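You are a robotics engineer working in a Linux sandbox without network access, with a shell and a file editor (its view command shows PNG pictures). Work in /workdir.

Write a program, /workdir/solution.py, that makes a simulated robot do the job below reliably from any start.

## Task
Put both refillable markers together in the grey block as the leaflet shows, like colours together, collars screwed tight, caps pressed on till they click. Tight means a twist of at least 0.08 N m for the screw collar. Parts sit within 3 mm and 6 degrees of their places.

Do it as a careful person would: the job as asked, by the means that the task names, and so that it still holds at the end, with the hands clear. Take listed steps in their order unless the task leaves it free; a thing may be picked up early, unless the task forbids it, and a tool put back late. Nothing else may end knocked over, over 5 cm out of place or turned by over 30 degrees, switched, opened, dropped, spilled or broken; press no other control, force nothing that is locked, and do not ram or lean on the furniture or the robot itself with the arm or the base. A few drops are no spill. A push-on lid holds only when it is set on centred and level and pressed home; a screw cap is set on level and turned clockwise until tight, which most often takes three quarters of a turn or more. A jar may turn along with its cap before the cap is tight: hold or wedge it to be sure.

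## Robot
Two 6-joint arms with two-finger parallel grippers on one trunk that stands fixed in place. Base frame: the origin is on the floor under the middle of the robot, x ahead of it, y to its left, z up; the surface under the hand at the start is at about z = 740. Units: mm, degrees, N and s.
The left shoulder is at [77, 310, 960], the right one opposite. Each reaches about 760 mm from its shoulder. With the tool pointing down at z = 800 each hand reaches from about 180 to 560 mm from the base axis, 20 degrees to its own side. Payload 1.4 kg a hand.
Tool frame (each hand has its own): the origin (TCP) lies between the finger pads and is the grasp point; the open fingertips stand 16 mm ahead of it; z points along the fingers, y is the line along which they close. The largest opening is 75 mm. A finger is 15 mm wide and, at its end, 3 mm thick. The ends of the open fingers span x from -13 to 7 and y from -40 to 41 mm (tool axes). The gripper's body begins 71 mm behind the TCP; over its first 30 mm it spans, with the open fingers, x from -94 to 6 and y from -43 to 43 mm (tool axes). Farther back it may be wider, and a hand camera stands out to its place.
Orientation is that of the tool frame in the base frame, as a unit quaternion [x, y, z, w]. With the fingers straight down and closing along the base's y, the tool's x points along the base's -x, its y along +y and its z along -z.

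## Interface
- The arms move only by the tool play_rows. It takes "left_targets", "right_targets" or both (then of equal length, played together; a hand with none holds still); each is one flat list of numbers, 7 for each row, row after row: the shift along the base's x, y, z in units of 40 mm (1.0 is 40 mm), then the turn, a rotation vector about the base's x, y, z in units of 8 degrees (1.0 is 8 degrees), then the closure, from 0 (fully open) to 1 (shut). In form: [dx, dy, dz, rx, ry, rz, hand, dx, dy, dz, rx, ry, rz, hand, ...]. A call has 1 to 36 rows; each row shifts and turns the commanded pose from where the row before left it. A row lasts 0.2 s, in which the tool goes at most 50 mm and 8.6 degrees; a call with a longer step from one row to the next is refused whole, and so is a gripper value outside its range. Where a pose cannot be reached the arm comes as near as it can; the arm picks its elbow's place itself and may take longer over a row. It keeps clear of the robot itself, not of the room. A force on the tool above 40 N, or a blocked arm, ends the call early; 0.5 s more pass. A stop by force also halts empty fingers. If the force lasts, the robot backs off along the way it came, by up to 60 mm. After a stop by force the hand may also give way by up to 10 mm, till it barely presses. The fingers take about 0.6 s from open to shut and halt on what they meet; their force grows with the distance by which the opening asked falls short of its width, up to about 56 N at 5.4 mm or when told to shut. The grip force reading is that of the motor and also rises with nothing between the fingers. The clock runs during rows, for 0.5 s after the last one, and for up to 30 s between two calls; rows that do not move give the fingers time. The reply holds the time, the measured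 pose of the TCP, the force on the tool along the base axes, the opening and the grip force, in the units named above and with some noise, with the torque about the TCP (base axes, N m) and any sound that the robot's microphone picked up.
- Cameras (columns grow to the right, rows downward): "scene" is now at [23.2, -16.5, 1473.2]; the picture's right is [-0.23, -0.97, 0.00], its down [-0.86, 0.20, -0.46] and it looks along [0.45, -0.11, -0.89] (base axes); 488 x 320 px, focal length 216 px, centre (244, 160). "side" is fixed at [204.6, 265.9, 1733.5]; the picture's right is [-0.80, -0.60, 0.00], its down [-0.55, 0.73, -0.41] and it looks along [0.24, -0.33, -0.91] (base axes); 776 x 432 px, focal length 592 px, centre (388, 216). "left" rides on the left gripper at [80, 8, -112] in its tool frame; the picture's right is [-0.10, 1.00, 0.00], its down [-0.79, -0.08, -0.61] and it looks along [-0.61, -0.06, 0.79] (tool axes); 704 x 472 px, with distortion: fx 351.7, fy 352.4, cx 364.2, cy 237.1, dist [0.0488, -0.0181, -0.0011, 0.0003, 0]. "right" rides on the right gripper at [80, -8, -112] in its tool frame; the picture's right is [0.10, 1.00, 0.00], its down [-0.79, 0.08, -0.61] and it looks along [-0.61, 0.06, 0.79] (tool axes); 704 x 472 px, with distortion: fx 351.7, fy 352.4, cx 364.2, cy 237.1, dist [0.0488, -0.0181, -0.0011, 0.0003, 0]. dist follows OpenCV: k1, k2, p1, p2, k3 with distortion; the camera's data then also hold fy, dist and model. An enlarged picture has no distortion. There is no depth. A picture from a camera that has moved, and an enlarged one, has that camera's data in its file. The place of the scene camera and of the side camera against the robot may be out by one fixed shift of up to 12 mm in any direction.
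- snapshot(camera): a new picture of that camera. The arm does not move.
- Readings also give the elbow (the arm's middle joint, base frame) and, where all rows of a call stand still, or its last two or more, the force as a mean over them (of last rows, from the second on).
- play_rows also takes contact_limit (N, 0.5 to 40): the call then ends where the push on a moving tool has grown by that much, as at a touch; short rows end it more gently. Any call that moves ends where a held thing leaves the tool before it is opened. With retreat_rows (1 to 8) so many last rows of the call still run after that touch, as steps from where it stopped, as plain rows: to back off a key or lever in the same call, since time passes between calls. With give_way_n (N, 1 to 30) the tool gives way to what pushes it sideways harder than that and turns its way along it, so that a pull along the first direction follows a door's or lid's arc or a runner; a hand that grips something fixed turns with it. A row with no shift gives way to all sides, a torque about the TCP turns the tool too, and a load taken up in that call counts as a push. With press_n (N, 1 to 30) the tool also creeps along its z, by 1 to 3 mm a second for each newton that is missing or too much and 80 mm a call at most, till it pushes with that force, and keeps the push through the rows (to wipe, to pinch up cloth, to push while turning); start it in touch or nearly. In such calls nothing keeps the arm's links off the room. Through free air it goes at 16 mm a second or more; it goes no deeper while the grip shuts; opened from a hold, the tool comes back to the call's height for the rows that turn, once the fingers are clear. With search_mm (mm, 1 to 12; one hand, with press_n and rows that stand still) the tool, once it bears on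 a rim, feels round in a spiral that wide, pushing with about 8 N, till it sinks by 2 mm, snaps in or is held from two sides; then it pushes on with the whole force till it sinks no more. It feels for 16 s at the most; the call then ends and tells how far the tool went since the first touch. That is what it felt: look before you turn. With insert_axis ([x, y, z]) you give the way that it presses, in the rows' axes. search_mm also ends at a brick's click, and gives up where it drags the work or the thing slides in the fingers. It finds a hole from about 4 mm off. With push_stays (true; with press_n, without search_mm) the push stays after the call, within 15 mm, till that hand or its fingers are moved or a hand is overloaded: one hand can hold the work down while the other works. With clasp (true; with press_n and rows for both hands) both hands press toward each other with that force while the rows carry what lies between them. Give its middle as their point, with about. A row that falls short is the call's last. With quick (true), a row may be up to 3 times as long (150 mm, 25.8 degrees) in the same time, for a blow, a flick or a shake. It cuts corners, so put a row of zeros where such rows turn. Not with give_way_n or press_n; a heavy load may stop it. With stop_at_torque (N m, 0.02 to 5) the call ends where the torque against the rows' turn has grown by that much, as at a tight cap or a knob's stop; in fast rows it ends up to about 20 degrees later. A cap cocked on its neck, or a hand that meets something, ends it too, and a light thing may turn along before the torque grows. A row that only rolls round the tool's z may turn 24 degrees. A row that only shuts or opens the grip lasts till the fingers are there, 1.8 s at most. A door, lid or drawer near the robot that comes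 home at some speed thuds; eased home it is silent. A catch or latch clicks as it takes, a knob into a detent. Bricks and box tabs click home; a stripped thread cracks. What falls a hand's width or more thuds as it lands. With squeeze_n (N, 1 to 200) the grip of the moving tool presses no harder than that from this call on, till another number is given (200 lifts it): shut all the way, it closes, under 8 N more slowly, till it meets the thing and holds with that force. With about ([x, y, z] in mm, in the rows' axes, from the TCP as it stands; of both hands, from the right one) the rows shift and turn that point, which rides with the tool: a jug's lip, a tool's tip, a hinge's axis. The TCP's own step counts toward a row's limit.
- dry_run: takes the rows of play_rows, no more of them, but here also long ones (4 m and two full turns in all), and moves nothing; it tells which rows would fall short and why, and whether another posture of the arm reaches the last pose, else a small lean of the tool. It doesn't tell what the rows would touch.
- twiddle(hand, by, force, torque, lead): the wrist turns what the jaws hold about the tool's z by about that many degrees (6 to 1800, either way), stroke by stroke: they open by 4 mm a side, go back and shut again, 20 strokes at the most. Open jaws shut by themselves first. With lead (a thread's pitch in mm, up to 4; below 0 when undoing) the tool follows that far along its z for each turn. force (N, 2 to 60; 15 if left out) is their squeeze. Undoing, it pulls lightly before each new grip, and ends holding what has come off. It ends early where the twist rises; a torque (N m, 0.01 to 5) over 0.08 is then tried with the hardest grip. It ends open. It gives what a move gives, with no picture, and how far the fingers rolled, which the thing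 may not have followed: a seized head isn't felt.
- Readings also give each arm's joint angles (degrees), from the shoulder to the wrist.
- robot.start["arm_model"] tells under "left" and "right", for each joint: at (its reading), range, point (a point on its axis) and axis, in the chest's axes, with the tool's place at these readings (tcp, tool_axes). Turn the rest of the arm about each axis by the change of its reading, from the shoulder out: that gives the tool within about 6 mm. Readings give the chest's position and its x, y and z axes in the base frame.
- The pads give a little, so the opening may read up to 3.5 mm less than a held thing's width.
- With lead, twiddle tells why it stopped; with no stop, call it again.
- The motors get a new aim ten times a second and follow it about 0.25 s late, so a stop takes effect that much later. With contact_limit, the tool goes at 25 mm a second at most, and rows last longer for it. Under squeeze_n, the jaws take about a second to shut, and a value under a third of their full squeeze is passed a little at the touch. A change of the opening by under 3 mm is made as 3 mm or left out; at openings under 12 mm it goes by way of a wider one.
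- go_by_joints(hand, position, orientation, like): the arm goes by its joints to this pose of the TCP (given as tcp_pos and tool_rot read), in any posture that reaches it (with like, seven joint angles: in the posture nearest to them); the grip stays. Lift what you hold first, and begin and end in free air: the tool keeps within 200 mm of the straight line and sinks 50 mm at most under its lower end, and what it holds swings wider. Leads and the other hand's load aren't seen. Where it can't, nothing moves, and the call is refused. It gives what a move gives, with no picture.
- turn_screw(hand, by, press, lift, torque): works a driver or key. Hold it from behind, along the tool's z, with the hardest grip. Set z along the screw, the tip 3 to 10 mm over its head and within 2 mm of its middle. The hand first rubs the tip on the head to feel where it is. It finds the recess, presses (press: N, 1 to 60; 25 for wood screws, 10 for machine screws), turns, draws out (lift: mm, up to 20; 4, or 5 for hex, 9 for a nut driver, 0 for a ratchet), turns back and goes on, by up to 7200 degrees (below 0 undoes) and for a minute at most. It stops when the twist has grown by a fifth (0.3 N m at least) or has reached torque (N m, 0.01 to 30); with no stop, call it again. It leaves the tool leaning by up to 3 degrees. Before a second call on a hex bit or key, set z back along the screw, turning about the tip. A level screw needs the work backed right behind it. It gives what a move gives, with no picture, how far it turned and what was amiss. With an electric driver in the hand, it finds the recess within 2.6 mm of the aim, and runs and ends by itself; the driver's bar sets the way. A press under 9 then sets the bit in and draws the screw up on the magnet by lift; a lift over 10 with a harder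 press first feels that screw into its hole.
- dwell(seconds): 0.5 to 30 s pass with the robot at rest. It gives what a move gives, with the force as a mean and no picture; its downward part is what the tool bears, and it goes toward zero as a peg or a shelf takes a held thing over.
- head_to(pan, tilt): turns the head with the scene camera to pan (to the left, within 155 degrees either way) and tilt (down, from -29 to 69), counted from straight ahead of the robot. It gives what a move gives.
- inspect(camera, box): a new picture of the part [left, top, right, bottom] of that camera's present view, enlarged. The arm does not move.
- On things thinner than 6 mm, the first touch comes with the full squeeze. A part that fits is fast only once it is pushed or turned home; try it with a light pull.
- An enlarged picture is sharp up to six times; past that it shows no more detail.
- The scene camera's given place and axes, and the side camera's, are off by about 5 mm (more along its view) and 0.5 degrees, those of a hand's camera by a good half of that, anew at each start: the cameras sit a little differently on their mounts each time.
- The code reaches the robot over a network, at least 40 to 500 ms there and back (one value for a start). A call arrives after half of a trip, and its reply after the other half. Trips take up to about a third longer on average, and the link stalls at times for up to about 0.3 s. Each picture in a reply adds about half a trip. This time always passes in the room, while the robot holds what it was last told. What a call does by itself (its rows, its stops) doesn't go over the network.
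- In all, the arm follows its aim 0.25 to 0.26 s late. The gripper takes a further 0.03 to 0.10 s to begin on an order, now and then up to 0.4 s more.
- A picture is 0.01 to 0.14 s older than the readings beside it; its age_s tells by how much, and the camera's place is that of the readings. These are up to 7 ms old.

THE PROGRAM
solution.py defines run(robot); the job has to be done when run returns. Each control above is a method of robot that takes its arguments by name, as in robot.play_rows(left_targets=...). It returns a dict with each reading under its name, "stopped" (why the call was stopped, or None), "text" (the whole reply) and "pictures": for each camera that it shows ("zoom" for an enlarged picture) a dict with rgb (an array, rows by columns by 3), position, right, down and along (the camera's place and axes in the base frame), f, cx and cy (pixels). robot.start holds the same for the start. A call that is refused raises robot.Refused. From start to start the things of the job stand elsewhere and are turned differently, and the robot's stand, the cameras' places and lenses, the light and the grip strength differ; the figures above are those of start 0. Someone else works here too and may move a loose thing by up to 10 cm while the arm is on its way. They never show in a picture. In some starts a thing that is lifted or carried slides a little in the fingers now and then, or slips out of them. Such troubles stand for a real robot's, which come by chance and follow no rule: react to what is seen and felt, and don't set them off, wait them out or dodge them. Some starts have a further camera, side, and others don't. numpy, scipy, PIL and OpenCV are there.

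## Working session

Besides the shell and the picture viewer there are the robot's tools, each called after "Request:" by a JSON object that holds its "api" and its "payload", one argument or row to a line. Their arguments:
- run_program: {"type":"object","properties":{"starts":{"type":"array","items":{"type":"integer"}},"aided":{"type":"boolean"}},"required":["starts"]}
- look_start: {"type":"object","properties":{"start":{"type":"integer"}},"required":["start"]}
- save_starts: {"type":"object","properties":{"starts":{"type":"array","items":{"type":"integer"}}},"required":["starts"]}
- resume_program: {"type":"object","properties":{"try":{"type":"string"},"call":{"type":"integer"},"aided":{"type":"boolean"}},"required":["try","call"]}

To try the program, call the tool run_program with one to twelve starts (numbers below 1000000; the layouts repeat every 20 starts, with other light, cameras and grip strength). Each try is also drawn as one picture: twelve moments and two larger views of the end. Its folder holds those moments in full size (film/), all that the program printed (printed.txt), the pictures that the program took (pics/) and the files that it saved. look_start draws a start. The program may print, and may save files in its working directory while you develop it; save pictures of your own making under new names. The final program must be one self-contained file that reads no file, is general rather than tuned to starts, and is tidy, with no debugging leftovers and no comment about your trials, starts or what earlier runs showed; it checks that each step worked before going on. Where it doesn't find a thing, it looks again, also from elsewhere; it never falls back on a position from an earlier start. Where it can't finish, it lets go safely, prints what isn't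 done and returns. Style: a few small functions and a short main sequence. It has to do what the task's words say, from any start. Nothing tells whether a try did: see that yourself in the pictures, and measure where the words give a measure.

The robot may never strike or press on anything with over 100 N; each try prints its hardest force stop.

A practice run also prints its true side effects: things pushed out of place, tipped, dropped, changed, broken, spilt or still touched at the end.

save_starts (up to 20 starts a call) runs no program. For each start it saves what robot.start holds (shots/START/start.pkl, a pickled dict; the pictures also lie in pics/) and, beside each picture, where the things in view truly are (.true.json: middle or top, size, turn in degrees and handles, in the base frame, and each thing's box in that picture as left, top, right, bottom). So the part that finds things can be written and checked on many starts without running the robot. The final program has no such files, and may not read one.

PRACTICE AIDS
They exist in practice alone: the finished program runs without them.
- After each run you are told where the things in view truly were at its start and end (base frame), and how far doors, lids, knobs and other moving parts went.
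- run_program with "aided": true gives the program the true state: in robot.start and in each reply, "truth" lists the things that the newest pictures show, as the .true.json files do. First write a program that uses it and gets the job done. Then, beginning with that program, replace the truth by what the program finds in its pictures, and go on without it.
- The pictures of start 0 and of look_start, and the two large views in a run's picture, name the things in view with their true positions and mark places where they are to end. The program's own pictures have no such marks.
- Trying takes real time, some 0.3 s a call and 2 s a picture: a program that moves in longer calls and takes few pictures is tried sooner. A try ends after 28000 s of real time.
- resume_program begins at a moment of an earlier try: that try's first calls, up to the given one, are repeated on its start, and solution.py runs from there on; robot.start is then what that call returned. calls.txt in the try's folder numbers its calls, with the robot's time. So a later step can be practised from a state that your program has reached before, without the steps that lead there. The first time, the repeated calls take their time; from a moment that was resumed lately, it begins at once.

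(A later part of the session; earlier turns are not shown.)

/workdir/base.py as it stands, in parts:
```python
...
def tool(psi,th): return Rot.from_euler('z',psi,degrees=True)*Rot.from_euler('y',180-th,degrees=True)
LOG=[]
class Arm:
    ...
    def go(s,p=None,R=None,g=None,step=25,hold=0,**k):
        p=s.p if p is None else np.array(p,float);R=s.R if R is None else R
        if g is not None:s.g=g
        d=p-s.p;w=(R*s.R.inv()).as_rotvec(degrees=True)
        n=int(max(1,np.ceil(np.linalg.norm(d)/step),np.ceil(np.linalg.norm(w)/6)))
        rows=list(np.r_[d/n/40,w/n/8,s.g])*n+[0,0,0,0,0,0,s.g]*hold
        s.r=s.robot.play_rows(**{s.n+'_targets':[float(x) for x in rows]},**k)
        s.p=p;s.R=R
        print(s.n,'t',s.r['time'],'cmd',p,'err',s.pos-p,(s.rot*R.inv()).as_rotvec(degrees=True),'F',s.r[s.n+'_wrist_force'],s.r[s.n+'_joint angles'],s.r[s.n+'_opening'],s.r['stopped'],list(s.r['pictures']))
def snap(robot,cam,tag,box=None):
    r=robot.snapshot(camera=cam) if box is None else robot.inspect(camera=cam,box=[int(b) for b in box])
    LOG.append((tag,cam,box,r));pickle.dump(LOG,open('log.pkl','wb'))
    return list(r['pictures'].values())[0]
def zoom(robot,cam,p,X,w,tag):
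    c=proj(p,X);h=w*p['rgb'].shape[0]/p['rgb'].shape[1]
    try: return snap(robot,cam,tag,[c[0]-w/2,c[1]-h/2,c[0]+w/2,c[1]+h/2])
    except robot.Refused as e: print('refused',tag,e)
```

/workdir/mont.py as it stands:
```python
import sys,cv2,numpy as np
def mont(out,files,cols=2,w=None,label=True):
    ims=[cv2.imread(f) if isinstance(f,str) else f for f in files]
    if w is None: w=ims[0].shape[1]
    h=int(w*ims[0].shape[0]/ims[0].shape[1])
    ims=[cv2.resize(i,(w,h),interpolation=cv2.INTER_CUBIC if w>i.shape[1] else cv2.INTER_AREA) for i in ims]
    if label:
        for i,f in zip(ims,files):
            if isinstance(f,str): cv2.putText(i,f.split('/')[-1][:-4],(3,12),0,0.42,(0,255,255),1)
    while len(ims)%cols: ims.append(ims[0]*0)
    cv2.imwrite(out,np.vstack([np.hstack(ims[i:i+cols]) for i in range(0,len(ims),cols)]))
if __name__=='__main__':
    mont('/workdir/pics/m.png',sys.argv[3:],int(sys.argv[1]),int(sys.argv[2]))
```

```bash
cd /workdir; cut -c1-170 runs/003_start3/printed.txt | head -92; ls runs/003_start3/pics/*.png; python3 mont.py 3 640 $(ls runs/003_start3/pics/*.png | tail -n +5)
```

```text
left t 5.4 cmd [500. 110. 900.] err [-0.6  1.1 -1.2] [ 0.   -0.06  0.5 ] F [-4.6, 1.8, -1.5] [21.4, 29.0, 0.0, 89.4, 30.8, 80.5, -15.6] 75.0 None []
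right t 9.8 cmd [ 500. -110.  900.] err [-1.1 -0.7  1.2] [ 0.02  0.03 -0.22] F [-4.0, -1.2, 0.6] [21.4, 28.8, 0.0, 89.2, 31.3, 80.4, -15.6] 75.0 None []
time: 9.8
left_tcp_pos: [499.3, 111.1, 898.9]
left_tool_rot: [0.325, 0.905, -0.093, 0.26]
left_wrist_force: [-3.0, 0.8, -0.7]
left_moment: [0.01, 0.01, 0.03]
left_opening: 75.0
left_grasp_force: 0.0
left_joint angles: [21.4, 29.0, 0.0, 89.5, 30.8, 80.6, -15.6]
left_elbow: [197.9, 246.0, 1191.1]
right_tcp_pos: [498.9, -110.7, 901.2]
right_tool_rot: [-0.327, 0.904, 0.094, 0.259]
right_wrist_force: [-4.0, -1.2, 0.6]
right_moment: [0.0, 0.02, 0.01]
right_opening: 75.0
right_grasp_force: 0.2
right_joint angles: [21.4, 28.8, 0.0, 89.2, 31.3, 80.4, -15.6]
right_elbow: [197.0, -246.2, 1190.8]
right joints allow a turn about the tool's z of: [140.0, -100.0]
chest position: [-0.2, 0.0, 960.1]
chest axes: [[1.0, 0.0, 0.0], [0.0, 1.0, 0.0], [0.0, 0.0, 1.0]]
head pan, tilt: [0.1, 54.9]
taken
3.49 times; it has an f, cx and cy of its own
left t 13.1 cmd [540.  45. 860.] err [ 0.5  0.6 -0.2] [-0.21 -0.28  0.08] F [-6.7, 3.4, -0.1] [26.7, 45.6, 0.0, 71.3, 31.3, 83.0, -11.2] 75.0 None []
right t 15.0 cmd [ 520. -110.  880.] err [-0.2  0.5  1.8] [-0.14 -0.37 -0.19] F [-6.1, -1.7, -0.7] [18.0, 39.8, 0.0, 74.8, 44.0, 65.6, -47.3] 75.0 None []
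left t 17.7 cmd [540.  45. 860.] err [-0.1  1.1 -2.7] [-0.1   0.03  0.05] F [1.7, -0.8, 0.0] [26.6, 46.0, 0.0, 71.2, 31.5, 82.9, -11.3] 0.0 None []
left t 19.7 cmd [540.  45. 860.] err [ 1.3  0.4 -0.5] [-0.14 -0.07  0.06] F [-0.1, 0.3, 1.0] [26.6, 46.1, 0.0, 70.5, 32.0, 83.0, -11.3] 30.0 None []
left t 21.6 cmd [541.  45. 860.] err [1.3 0.1 0.3] [-0.16 -0.03  0.2 ] F [-3.1, 1.4, -0.6] [26.6, 46.3, 0.0, 70.0, 32.3, 82.9, -11.3] 30.0 None []
left t 22.5 cmd [542.  45. 860.] err [ 1.2 -0.1 -0.1] [-0.16 -0.03  0.2 ] F [-4.6, 1.3, 0.0] [26.6, 46.5, 0.0, 69.8, 32.3, 83.0, -11.3] 30.0 None []
left t 23.5 cmd [543.  45. 860.] err [ 1.3  0.5 -0.5] [-0.1  -0.21  0.2 ] F [-2.6, 1.3, -0.4] [26.5, 46.7, 0.0, 69.5, 32.4, 82.9, -11.3] 30.0 None []
left t 24.5 cmd [544.  45. 860.] err [ 0.9  0.  -0.2] [-0.1  -0.21  0.2 ] F [-6.8, 3.3, 0.4] [26.5, 46.9, 0.0, 69.1, 32.6, 82.9, -11.3] 30.0 None []
left t 25.5 cmd [545.  45. 860.] err [ 1.5 -0.2 -0.1] [-0.1  -0.21  0.2 ] F [-2.9, 0.3, -0.3] [26.5, 47.3, 0.0, 68.4, 32.9, 82.9, -11.3] 30.0 None []
left t 26.5 cmd [546.  45. 860.] err [1.1 0.  0.4] [-0.12 -0.16  0.34] F [-3.1, 1.6, -0.3] [26.4, 47.3, 0.0, 68.3, 32.9, 82.9, -11.4] 30.0 None []
left t 27.4 cmd [545.  45. 860.] err [2.1 0.  0.4] [-0.12 -0.16  0.34] F [-3.3, 0.9, -0.3] [26.4, 47.3, 0.0, 68.3, 32.9, 82.9, -11.4] 30.0 None []
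left t 28.4 cmd [544.  45. 860.] err [ 1.5  0.  -0.8] [-0.12  0.07  0.19] F [2.2, -1.7, 0.0] [26.5, 47.2, 0.0, 68.6, 32.9, 82.9, -11.4] 30.0 None []
left t 29.4 cmd [543.  45. 860.] err [ 0.4  1.  -1.9] [0.09 0.23 0.09] F [5.7, -2.2, -1.0] [26.5, 46.9, 0.0, 69.3, 32.7, 82.9, -11.4] 30.0 None []
left t 30.4 cmd [542.  45. 860.] err [ 1.3  1.1 -2.3] [0.17 0.23 0.26] F [3.0, -1.3, 0.9] [26.5, 46.9, 0.0, 69.3, 32.7, 82.9, -11.4] 30.0 None []
left t 31.4 cmd [541.  45. 860.] err [ 0.7  0.9 -1.9] [0.09 0.23 0.09] F [6.4, -2.6, -1.5] [26.6, 46.5, 0.0, 70.1, 32.4, 82.9, -11.3] 30.0 None []
left t 32.4 cmd [540.  45. 860.] err [ 0.6  1.2 -2.4] [0.09 0.23 0.09] F [-3.7, 0.9, -1.0] [26.6, 46.2, 0.0, 70.6, 32.1, 82.9, -11.3] 30.0 None []
left t 33.4 cmd [539.  45. 860.] err [ 0.4  0.5 -2.1] [0.09 0.23 0.09] F [2.9, -1.2, -0.2] [26.7, 46.0, 0.0, 71.0, 31.9, 83.0, -11.3] 30.0 None []
left t 34.3 cmd [538.  45. 860.] err [ 0.7  0.8 -2.7] [0.09 0.23 0.09] F [2.6, -1.8, 0.0] [26.7, 45.9, 0.0, 71.2, 31.8, 83.0, -11.3] 30.0 None []
left t 35.3 cmd [537.  45. 860.] err [ 0.3  0.6 -2.1] [ 0.02  0.25 -0.04] F [3.6, -1.5, -0.4] [26.8, 45.6, 0.0, 71.6, 31.7, 83.0, -11.2] 30.0 None []
left t 36.3 cmd [536.  45. 860.] err [ 0.5  1.2 -1.5] [ 0.02  0.25 -0.04] F [6.8, -3.3, -1.4] [26.8, 45.3, 0.0, 72.1, 31.5, 83.0, -11.2] 30.0 None []
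left t 37.3 cmd [535.  45. 860.] err [ 0.3  1.1 -1.8] [ 0.05  0.36 -0.05] F [3.6, -1.5, -0.1] [26.8, 45.1, 0.0, 72.5, 31.4, 83.0, -11.2] 30.0 None []
left t 38.3 cmd [534.  45. 860.] err [ 0.3  1.5 -1.6] [ 0.02  0.25 -0.04] F [6.9, -2.3, -0.1] [26.9, 44.8, 0.0, 72.9, 31.2, 83.0, -11.1] 30.0 None []
left t 39.2 cmd [535.  45. 860.] err [ 0.3  0.5 -1.2] [-0.02  0.15 -0.03] F [-2.8, 1.9, -0.8] [26.9, 45.0, 0.0, 72.5, 31.3, 83.0, -11.1] 30.0 None []
left t 40.2 cmd [536.  45. 860.] err [ 0.   0.8 -0.6] [-0.2   0.07  0.02] F [-2.1, 0.9, 0.6] [26.8, 45.0, 0.0, 72.4, 31.3, 83.0, -11.1] 30.0 None []
left t 41.2 cmd [537.  45. 860.] err [1.3 0.4 0.2] [-0.14 -0.07  0.06] F [-6.1, 2.5, 0.2] [26.8, 45.3, 0.0, 71.8, 31.4, 83.0, -11.1] 30.0 None []
left t 42.2 cmd [538.  45. 860.] err [1.5 0.  0. ] [-0.17 -0.06  0.16] F [-2.8, 1.3, -0.4] [26.7, 45.7, 0.0, 71.2, 31.7, 83.0, -11.1] 30.0 None []
left t 43.2 cmd [539.  45. 860.] err [ 0.9  0.4 -0.4] [-0.16 -0.03  0.2 ] F [-6.3, 2.8, -1.3] [26.7, 45.8, 0.0, 71.0, 31.8, 83.0, -11.1] 30.0 None []
left t 44.1 cmd [540.  45. 860.] err [ 1.4 -0.1 -0.3] [-0.21 -0.17  0.17] F [-3.2, 1.7, -0.3] [26.7, 46.1, 0.0, 70.5, 31.9, 83.0, -11.1] 30.0 None []
left t 45.1 cmd [540.  46. 860.] err [ 0.2  0.4 -2.1] [-0.08  0.17  0.18] F [-2.7, 1.6, -1.3] [26.6, 46.0, 0.0, 70.9, 31.9, 83.0, -11.2] 30.0 None []
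left t 46.2 cmd [540.  47. 860.] err [ 0.   0.7 -2.2] [-0.04  0.28  0.17] F [-5.3, 2.0, 0.1] [26.5, 46.0, 0.0, 71.1, 31.9, 82.9, -11.3] 30.0 None []
left t 47.2 cmd [540.  48. 860.] err [ 0.1  0.5 -1.7] [0.06 0.24 0.2 ] F [2.9, -1.1, 0.4] [26.4, 45.8, 0.0, 71.2, 31.9, 82.9, -11.3] 30.0 None []
left t 48.2 cmd [540.  49. 860.] err [ 0.5  0.6 -1.7] [0.06 0.24 0.2 ] F [6.3, -3.3, 0.0] [26.3, 45.7, 0.0, 71.3, 31.8, 82.9, -11.4] 30.0 None []
left t 49.2 cmd [540.  50. 860.] err [-0.2  1.1 -2.6] [0.11 0.37 0.22] F [-2.1, 1.0, -0.8] [26.2, 45.6, 0.0, 71.7, 31.7, 82.8, -11.5] 30.0 None []
left t 50.1 cmd [540.  51. 860.] err [ 0.2  0.2 -2.2] [0.04 0.28 0.34] F [-0.6, -0.2, -0.5] [26.1, 45.6, 0.0, 71.7, 31.7, 82.8, -11.5] 30.0 None []
left t 51.1 cmd [540.  50. 860.] err [ 0.2  1.2 -2.2] [0.04 0.28 0.34] F [-0.2, -0.3, -0.3] [26.1, 45.6, 0.0, 71.7, 31.7, 82.8, -11.5] 30.0 None []
left t 52.1 cmd [540.  49. 860.] err [ 0.7  0.2 -0.4] [-0.02  0.03  0.22] F [-2.1, 0.4, -1.3] [26.3, 45.6, 0.0, 71.4, 31.7, 82.9, -11.5] 30.0 None []
left t 53.1 cmd [540.  48. 860.] err [1.  0.5 0. ] [-0.03 -0.11  0.09] F [-2.5, 1.2, -0.5] [26.3, 45.7, 0.0, 71.2, 31.7, 82.9, -11.5] 30.0 None []
left t 54.1 cmd [540.  47. 860.] err [ 1.6  0.5 -0.2] [-0.03 -0.11  0.09] F [-4.1, 2.8, -0.1] [26.4, 45.8, 0.0, 70.9, 31.8, 82.9, -11.5] 30.0 None []
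left t 55.1 cmd [540.  46. 860.] err [ 1.   0.6 -0.3] [-0.15 -0.19 -0.03] F [-0.4, 0.7, 0.2] [26.5, 45.8, 0.0, 70.9, 31.8, 82.9, -11.4] 30.0 None []
left t 56.1 cmd [540.  45. 860.] err [ 1.3  0.6 -0.5] [-0.15 -0.19 -0.03] F [-2.5, 2.0, -0.3] [26.6, 46.1, 0.0, 70.6, 31.9, 82.9, -11.4] 30.0 None []
left t 57.0 cmd [540.  44. 860.] err [ 0.9  0.3 -0.2] [-0.21 -0.05 -0.08] F [-5.1, 2.8, 0.1] [26.7, 46.1, 0.0, 70.5, 32.0, 82.9, -11.3] 30.0 None []
left t 58.0 cmd [540.  43. 860.] err [1.4 1.1 0. ] [-0.21 -0.05 -0.08] F [-3.8, 1.5, 0.4] [26.7, 46.1, 0.0, 70.3, 32.0, 82.9, -11.3] 30.0 None []
left t 59.2 cmd [540.  42. 860.] err [ 1.4  1.  -0.1] [-0.21 -0.05 -0.08] F [-7.0, 3.3, -0.5] [26.9, 46.3, 0.0, 70.1, 32.1, 82.9, -11.2] 30.0 None []
left t 60.2 cmd [540.  41. 860.] err [ 1.3  0.7 -0.3] [-0.21 -0.05 -0.08] F [-2.2, 1.0, -0.6] [27.0, 46.4, 0.0, 69.9, 32.2, 83.0, -11.1] 30.0 None []
left t 61.2 cmd [540.  40. 860.] err [ 0.6  0.7 -0.3] [-0.21 -0.05 -0.08] F [-1.9, 1.7, 0.6] [27.1, 46.4, 0.0, 69.9, 32.2, 83.1, -10.9] 30.0 None []
left t 62.2 cmd [540.  39. 860.] err [1.1 0.1 0.3] [-0.21 -0.05 -0.08] F [-2.3, 2.0, -1.1] [27.2, 46.6, 0.0, 69.5, 32.4, 83.1, -10.9] 30.0 None []
left t 63.1 cmd [540.  40. 860.] err [ 0.6  0.7 -0.8] [-0.2   0.07  0.02] F [3.0, -1.4, 0.4] [27.1, 46.5, 0.0, 69.8, 32.3, 83.1, -10.9] 30.0 None []
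left t 64.1 cmd [540.  41. 860.] err [ 0.3  0.6 -1.4] [-0.05  0.16  0.07] F [2.9, -0.6, 1.4] [27.1, 46.5, 0.0, 69.9, 32.3, 83.1, -10.9] 30.0 None []
left t 65.1 cmd [540.  42. 860.] err [ 1.   0.3 -1.1] [-0.09  0.06  0.08] F [-1.2, 0.6, -0.2] [26.9, 46.6, 0.0, 69.8, 32.4, 83.1, -10.9] 30.0 None []
left t 66.1 cmd [540.  43. 860.] err [ 1.   0.5 -1.9] [-0.08  0.17  0.18] F [1.9, -1.2, -0.3] [26.8, 46.5, 0.0, 70.0, 32.2, 83.1, -11.0] 30.0 None []
left t 67.1 cmd [540.  44. 860.] err [ 0.6  0.6 -2.2] [-0.04  0.28  0.17] F [2.4, -1.7, 0.5] [26.8, 46.4, 0.0, 70.3, 32.2, 83.1, -11.0] 30.0 None []
left t 68.1 cmd [540.  45. 860.] err [-0.2  0.7 -2.6] [0.08 0.38 0.33] F [1.6, -0.9, 0.3] [26.7, 46.2, 0.0, 70.7, 32.0, 83.1, -11.1] 30.0 None []
left t 69.1 cmd [540.  45. 861.] err [ 0.3  0.8 -3.1] [-0.06  0.32  0.31] F [-1.3, -0.1, -1.0] [26.6, 46.2, 0.0, 70.6, 32.1, 83.1, -11.1] 30.0 None []
left t 70.1 cmd [540.  45. 862.] err [ 1.6  0.6 -1.5] [-0.02  0.03  0.22] F [1.5, -0.8, 0.1] [26.6, 46.1, 0.0, 70.3, 32.3, 83.1, -11.1] 30.0 None []
left t 71.1 cmd [540.  45. 863.] err [ 1.5  0.6 -1.3] [-0.02  0.03  0.22] F [-1.5, 0.6, -0.8] [26.6, 46.1, 0.0, 69.9, 32.6, 83.1, -11.1] 30.0 None []
left t 72.1 cmd [540.  45. 864.] err [ 1.1  0.7 -2.1] [0.02 0.13 0.21] F [-4.7, 1.4, -0.7] [26.6, 46.1, 0.0, 70.0, 32.7, 83.0, -11.1] 30.0 None []
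left t 73.1 cmd [540.  45. 865.] err [ 1.5  0.7 -1.9] [0.02 0.13 0.21] F [-1.1, 1.5, -0.2] [26.6, 46.0, 0.0, 69.8, 33.0, 83.0, -11.2] 30.0 None []
left t 74.1 cmd [540.  45. 866.] err [ 1.3  0.4 -1.3] [-0.08 -0.06  0.33] F [2.9, -1.6, 0.0] [26.6, 45.8, 0.0, 69.9, 32.9, 83.0, -11.2] 30.0 None []
left t 75.1 cmd [540.  45. 865.] err [1.7 0.  0. ] [-0.05 -0.07  0.23] F [2.9, -1.2, -0.2] [26.6, 45.8, 0.0, 69.8, 33.0, 83.1, -11.2] 30.0 None []
left t 76.1 cmd [540.  45. 864.] err [ 0.3  0.5 -0.7] [0.02 0.13 0.21] F [1.6, -0.7, 0.2] [26.7, 45.8, 0.0, 70.1, 32.9, 83.1, -11.2] 30.0 None []
left t 77.0 cmd [540.  45. 863.] err [ 0.1  0.8 -0.7] [0.02 0.13 0.21] F [1.1, -1.3, 1.1] [26.7, 45.8, 0.0, 70.3, 32.7, 83.0, -11.2] 30.0 None []
left t 78.0 cmd [540.  45. 862.] err [0.6 1.  0.1] [0.02 0.13 0.21] F [2.2, -1.7, -0.5] [26.6, 45.9, 0.0, 70.2, 32.7, 83.0, -11.2] 30.0 None []
left t 79.0 cmd [540.  45. 861.] err [ 0.2  1.3 -0.6] [0.07 0.27 0.23] F [1.6, -0.5, -0.4] [26.6, 45.9, 0.0, 70.5, 32.4, 83.0, -11.2] 30.0 None []
left t 80.0 cmd [540.  45. 860.] err [1.  0.6 0.3] [0.02 0.13 0.21] F [-1.4, 0.7, 0.4] [26.7, 46.1, 0.0, 70.4, 32.3, 83.1, -11.2] 30.0 None []
left t 81.0 cmd [540.  45. 859.] err [0.7 1.2 0.3] [0.02 0.13 0.21] F [0.8, -0.4, -0.4] [26.6, 46.0, 0.0, 70.6, 32.1, 83.0, -11.2] 30.0 None []
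left t 82.0 cmd [540.  45. 858.] err [ 0.4  1.1 -0.2] [0.02 0.13 0.21] F [1.1, -0.8, 1.2] [26.6, 46.0, 0.0, 70.9, 31.8, 83.0, -11.2] 30.0 None []
left t 83.0 cmd [540.  45. 857.] err [ 0.1  0.8 -0.1] [0.02 0.13 0.21] F [0.3, 0.7, 1.1] [26.7, 46.1, 0.0, 71.1, 31.6, 83.1, -11.2] 30.0 None []
runs/003_start3/pics/000_left.png
runs/003_start3/pics/000_right.png
runs/003_start3/pics/000_scene.png
runs/003_start3/pics/000_side.png
runs/003_start3/pics/005_left.png
runs/003_start3/pics/006_right.png
runs/003_start3/pics/008_scene.png
runs/003_start3/pics/009_zoom.png
runs/003_start3/pics/012_left.png
runs/003_start3/pics/013_right.png
runs/003_start3/pics/014_zoom.png
runs/003_start3/pics/017_left.png
runs/003_start3/pics/018_zoom.png
runs/003_start3/pics/020_left.png
runs/003_start3/pics/021_zoom.png
```

View /workdir/pics/m.png

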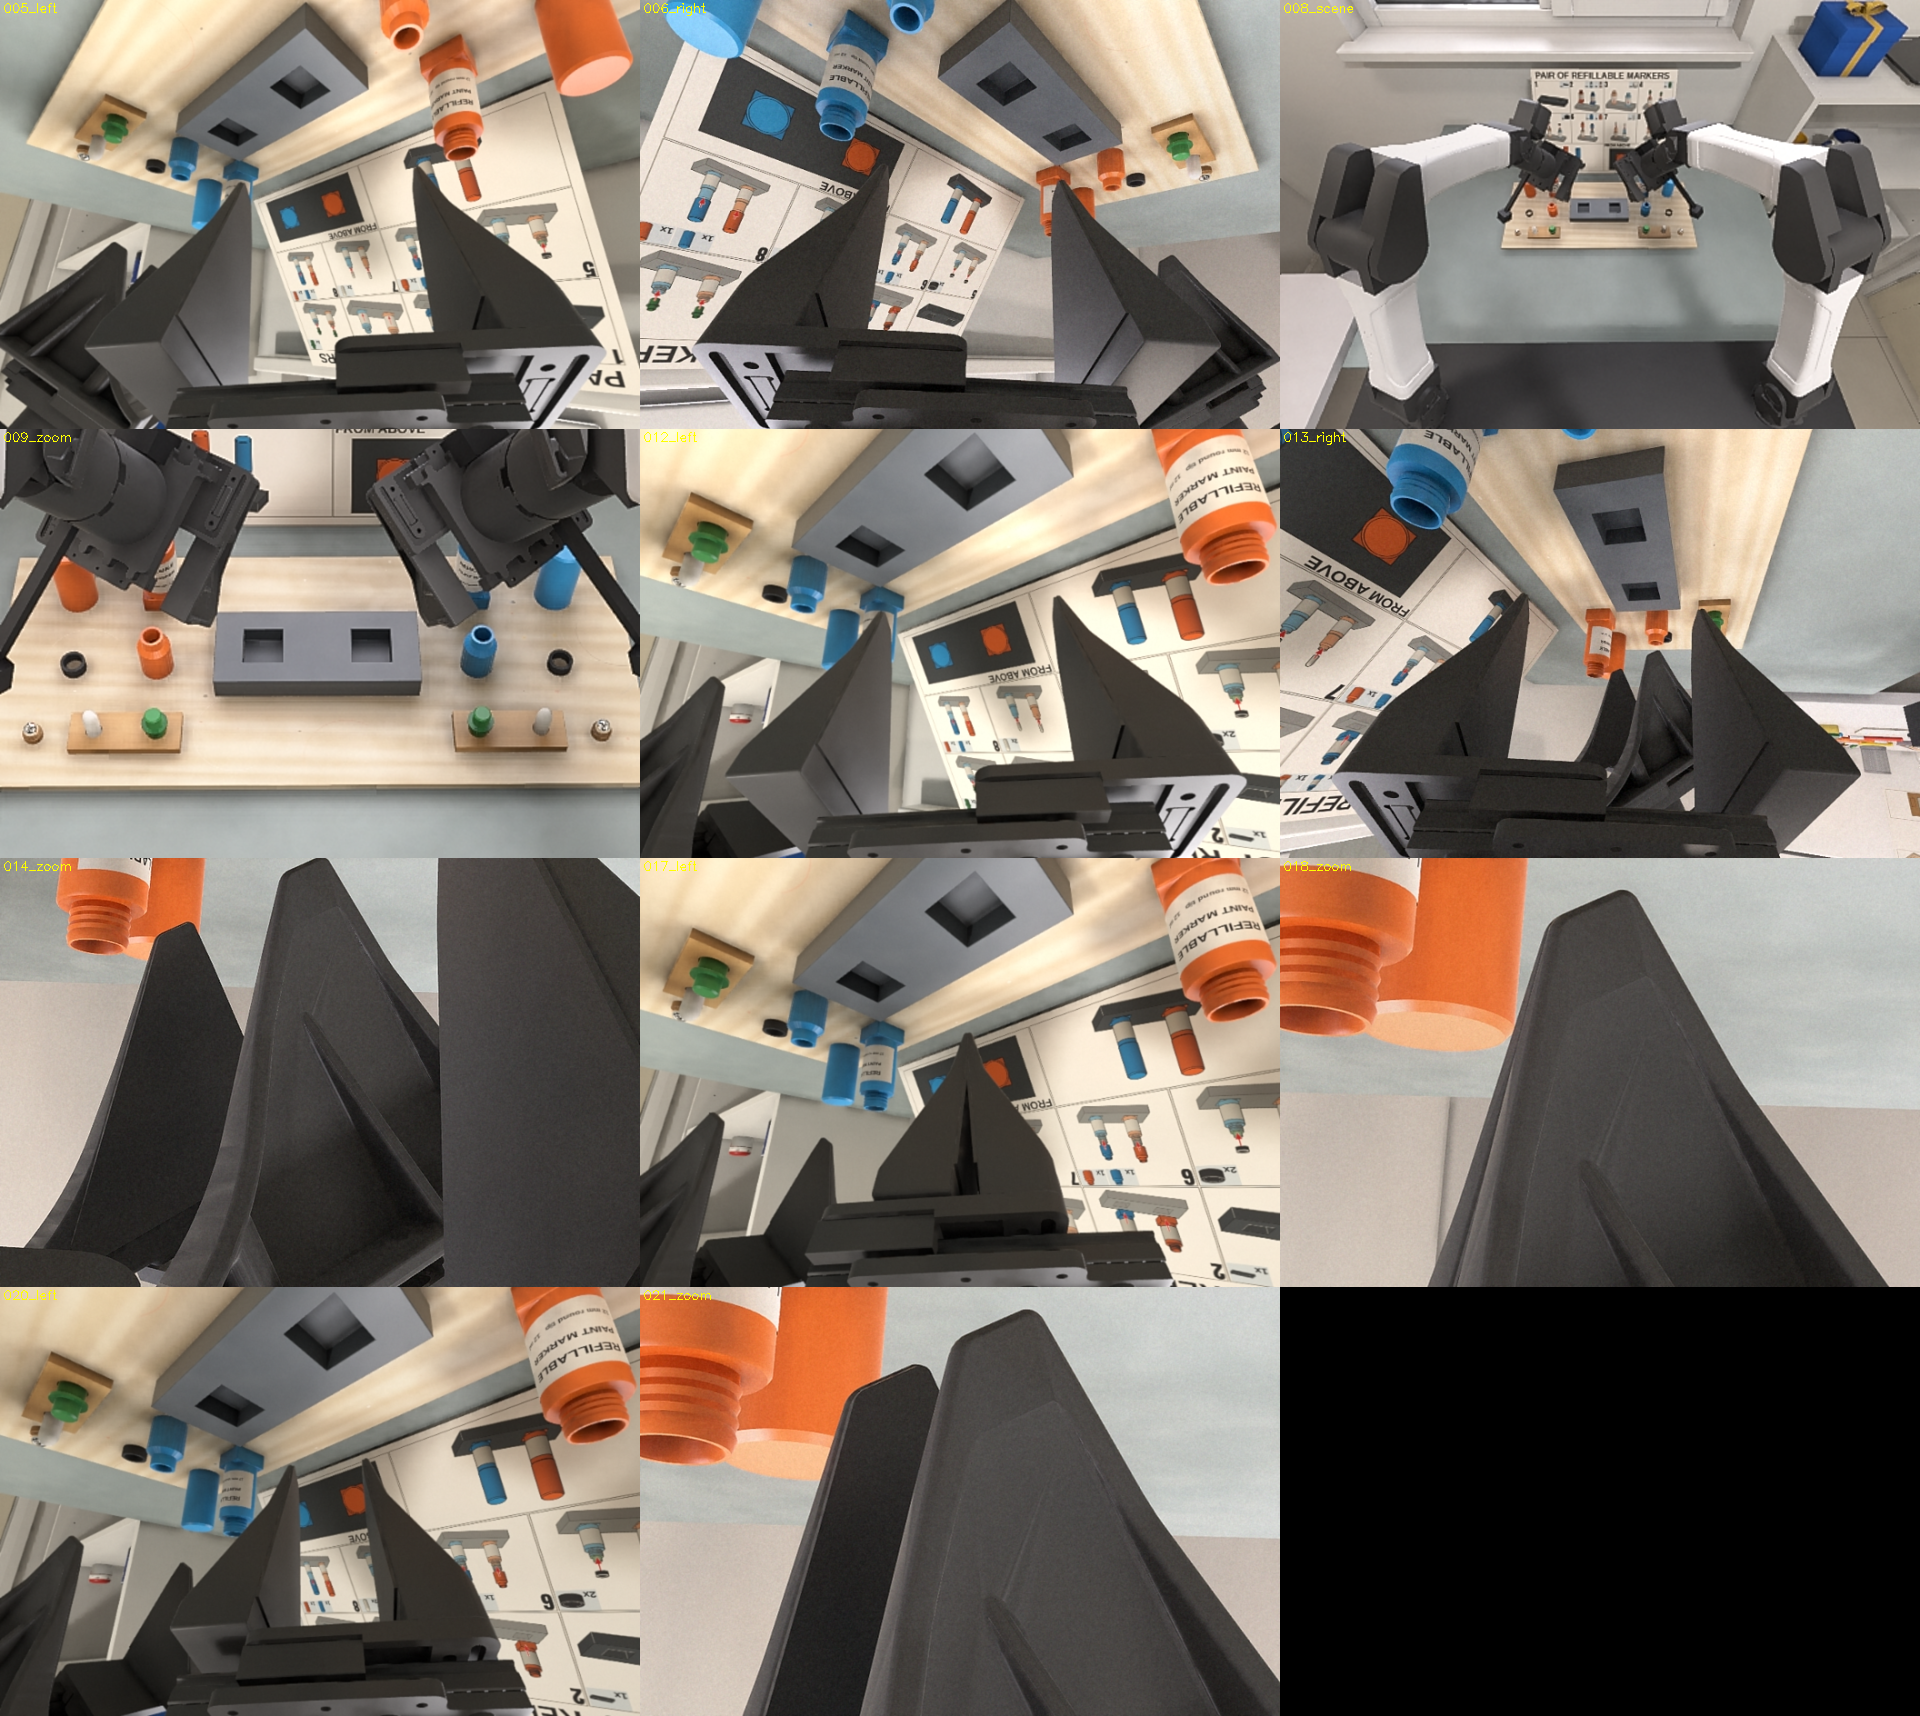

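```bash
cd /workdir; python3 - <<'E'
import pickle
L=pickle.load(open('runs/003_start3/log.pkl','rb'))
r=L[0][3]
print(r.keys()); print(str(r['truth'])[:600]); print({k:v for k,v in r['pictures']['left'].items() if k!='rgb'})
print({k:v for k,v in L[-1][3]['pictures']['zoom'].items() if k!='rgb'},L[-1][2])
E
python3 - <<'E'
s=open('/workdir/base.py').read()
s=s.replace("LOG.append((tag,cam,box,r));pickle.dump(LOG,open('log.pkl','wb'))","LOG.append((tag,cam,box,r,LAST.get('r')))").replace("LOG=[]","LOG=[];LAST={}\ndef dump(): pickle.dump(LOG,open('log.pkl','wb'))").replace("s.p=p;s.R=R\n","s.p=p;s.R=R;LAST['r']=s.r\n")
open('/workdir/base.py','w').write(s)
E
cat base.py > solution.py; cat >> solution.py <<'E'
def run(robot):
    L=Arm(robot,'left');R=Arm(robot,'right')
    robot.head_to(pan=0,tilt=55)
    R.go([330,-330,960],tool(0,20));L.go([330,330,960],tool(0,20))
    p=snap(robot,'scene','s');zoom(robot,'scene',p,[540,0,760],170,'s')
    for y in (170,0,-170): zoom(robot,'scene',p,[540,y,770],80,'s')
    rng=np.random.default_rng(1)
    for A,s in ((L,1),(R,-1)):
        for x,y,z,psi,th in [(460,130,900,-35,15),(500,110,900,-40,32),(540,45,880,-30,32),(540,45,840,-30,32),(540,45,880,-30,32),(540,45,920,-30,32),(540,45,880,-30,32),(540,45,860,-70,32),(540,45,860,10,32),(540,45,820,0,32),(600,135,880,0,32),(600,135,880,-30,32),(600,210,880,-30,32),(537,135,840,-30,32),(535,205,820,-30,32),(470,230,810,-30,32),(470,180,820,-10,32),(470,130,820,-10,32),(470,130,830,-30,15),(440,100,860,-20,40)]:
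            A.go([x,s*y,z],tool(s*psi,th))
            snap(robot,A.n,'c',[0,0,704,472])
        A.go([330,s*330,960],tool(0,20))
    dump()
E
```

```text
dict_keys(['stopped', 'text', 'taken', 'truth', 'pictures'])
[{'name': 'marker barrel', 'centre': [610.0, 135.0, 792.0], 'size': [32.0, 32.0, 84.0], 'yaw': -90.0, 'tilt': 0, 'foot_top_z': [750.0, 834.0]}, {'name': 'mixing ball', 'centre': [470.0, 230.0, 760.0], 'size': [12.0, 12.0, 12.0], 'yaw': -90.0, 'tilt': 0, 'foot_top_z': [754.0, 766.0]}, {'name': 'paint valve', 'centre': [470.0, 130.0, 765.0], 'size': [21.0, 21.0, 31.0], 'yaw': -90.0, 'tilt': 0, 'foot_top_z': [750.0, 781.0]}, {'name': 'foam ring', 'centre': [535.0, 205.0, 755.0], 'size': [21.0, 21.0, 10.0], 'yaw': -90.0, 'tilt': 0, 'foot_top_z': [750.0, 760.0]}, {'name': 'felt nib', 'centre': [470
{'position': array([406.6, 197.7, 950.9]), 'right': array([0.6966, 0.7155, 0.0527]), 'down': array([ 0.2155, -0.2787,  0.9359]), 'along': array([ 0.6843, -0.6406, -0.3483]), 'f': 351.7, 'cx': 364.2, 'cy': 237.1, 'fy': 352.4, 'dist': array([ 0.0488, -0.0181, -0.0011,  0.0003,  0.    ]), 'model': 'radial', 'age_s': 0.019}
{'position': array([ 482.7, -231.9,  933.8]), 'right': array([-0.9624,  0.2651, -0.0586]), 'down': array([0.0395, 0.3501, 0.9359]), 'along': array([ 0.2687,  0.8984, -0.3474]), 'f': 2479.7, 'cx': 163.7, 'cy': -61.4, 'age_s': 0.029} [np.float64(341.4506873128696), np.float64(246.08450835800406), np.float64(441.4506873128696), np.float64(313.1299629034586)]
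```

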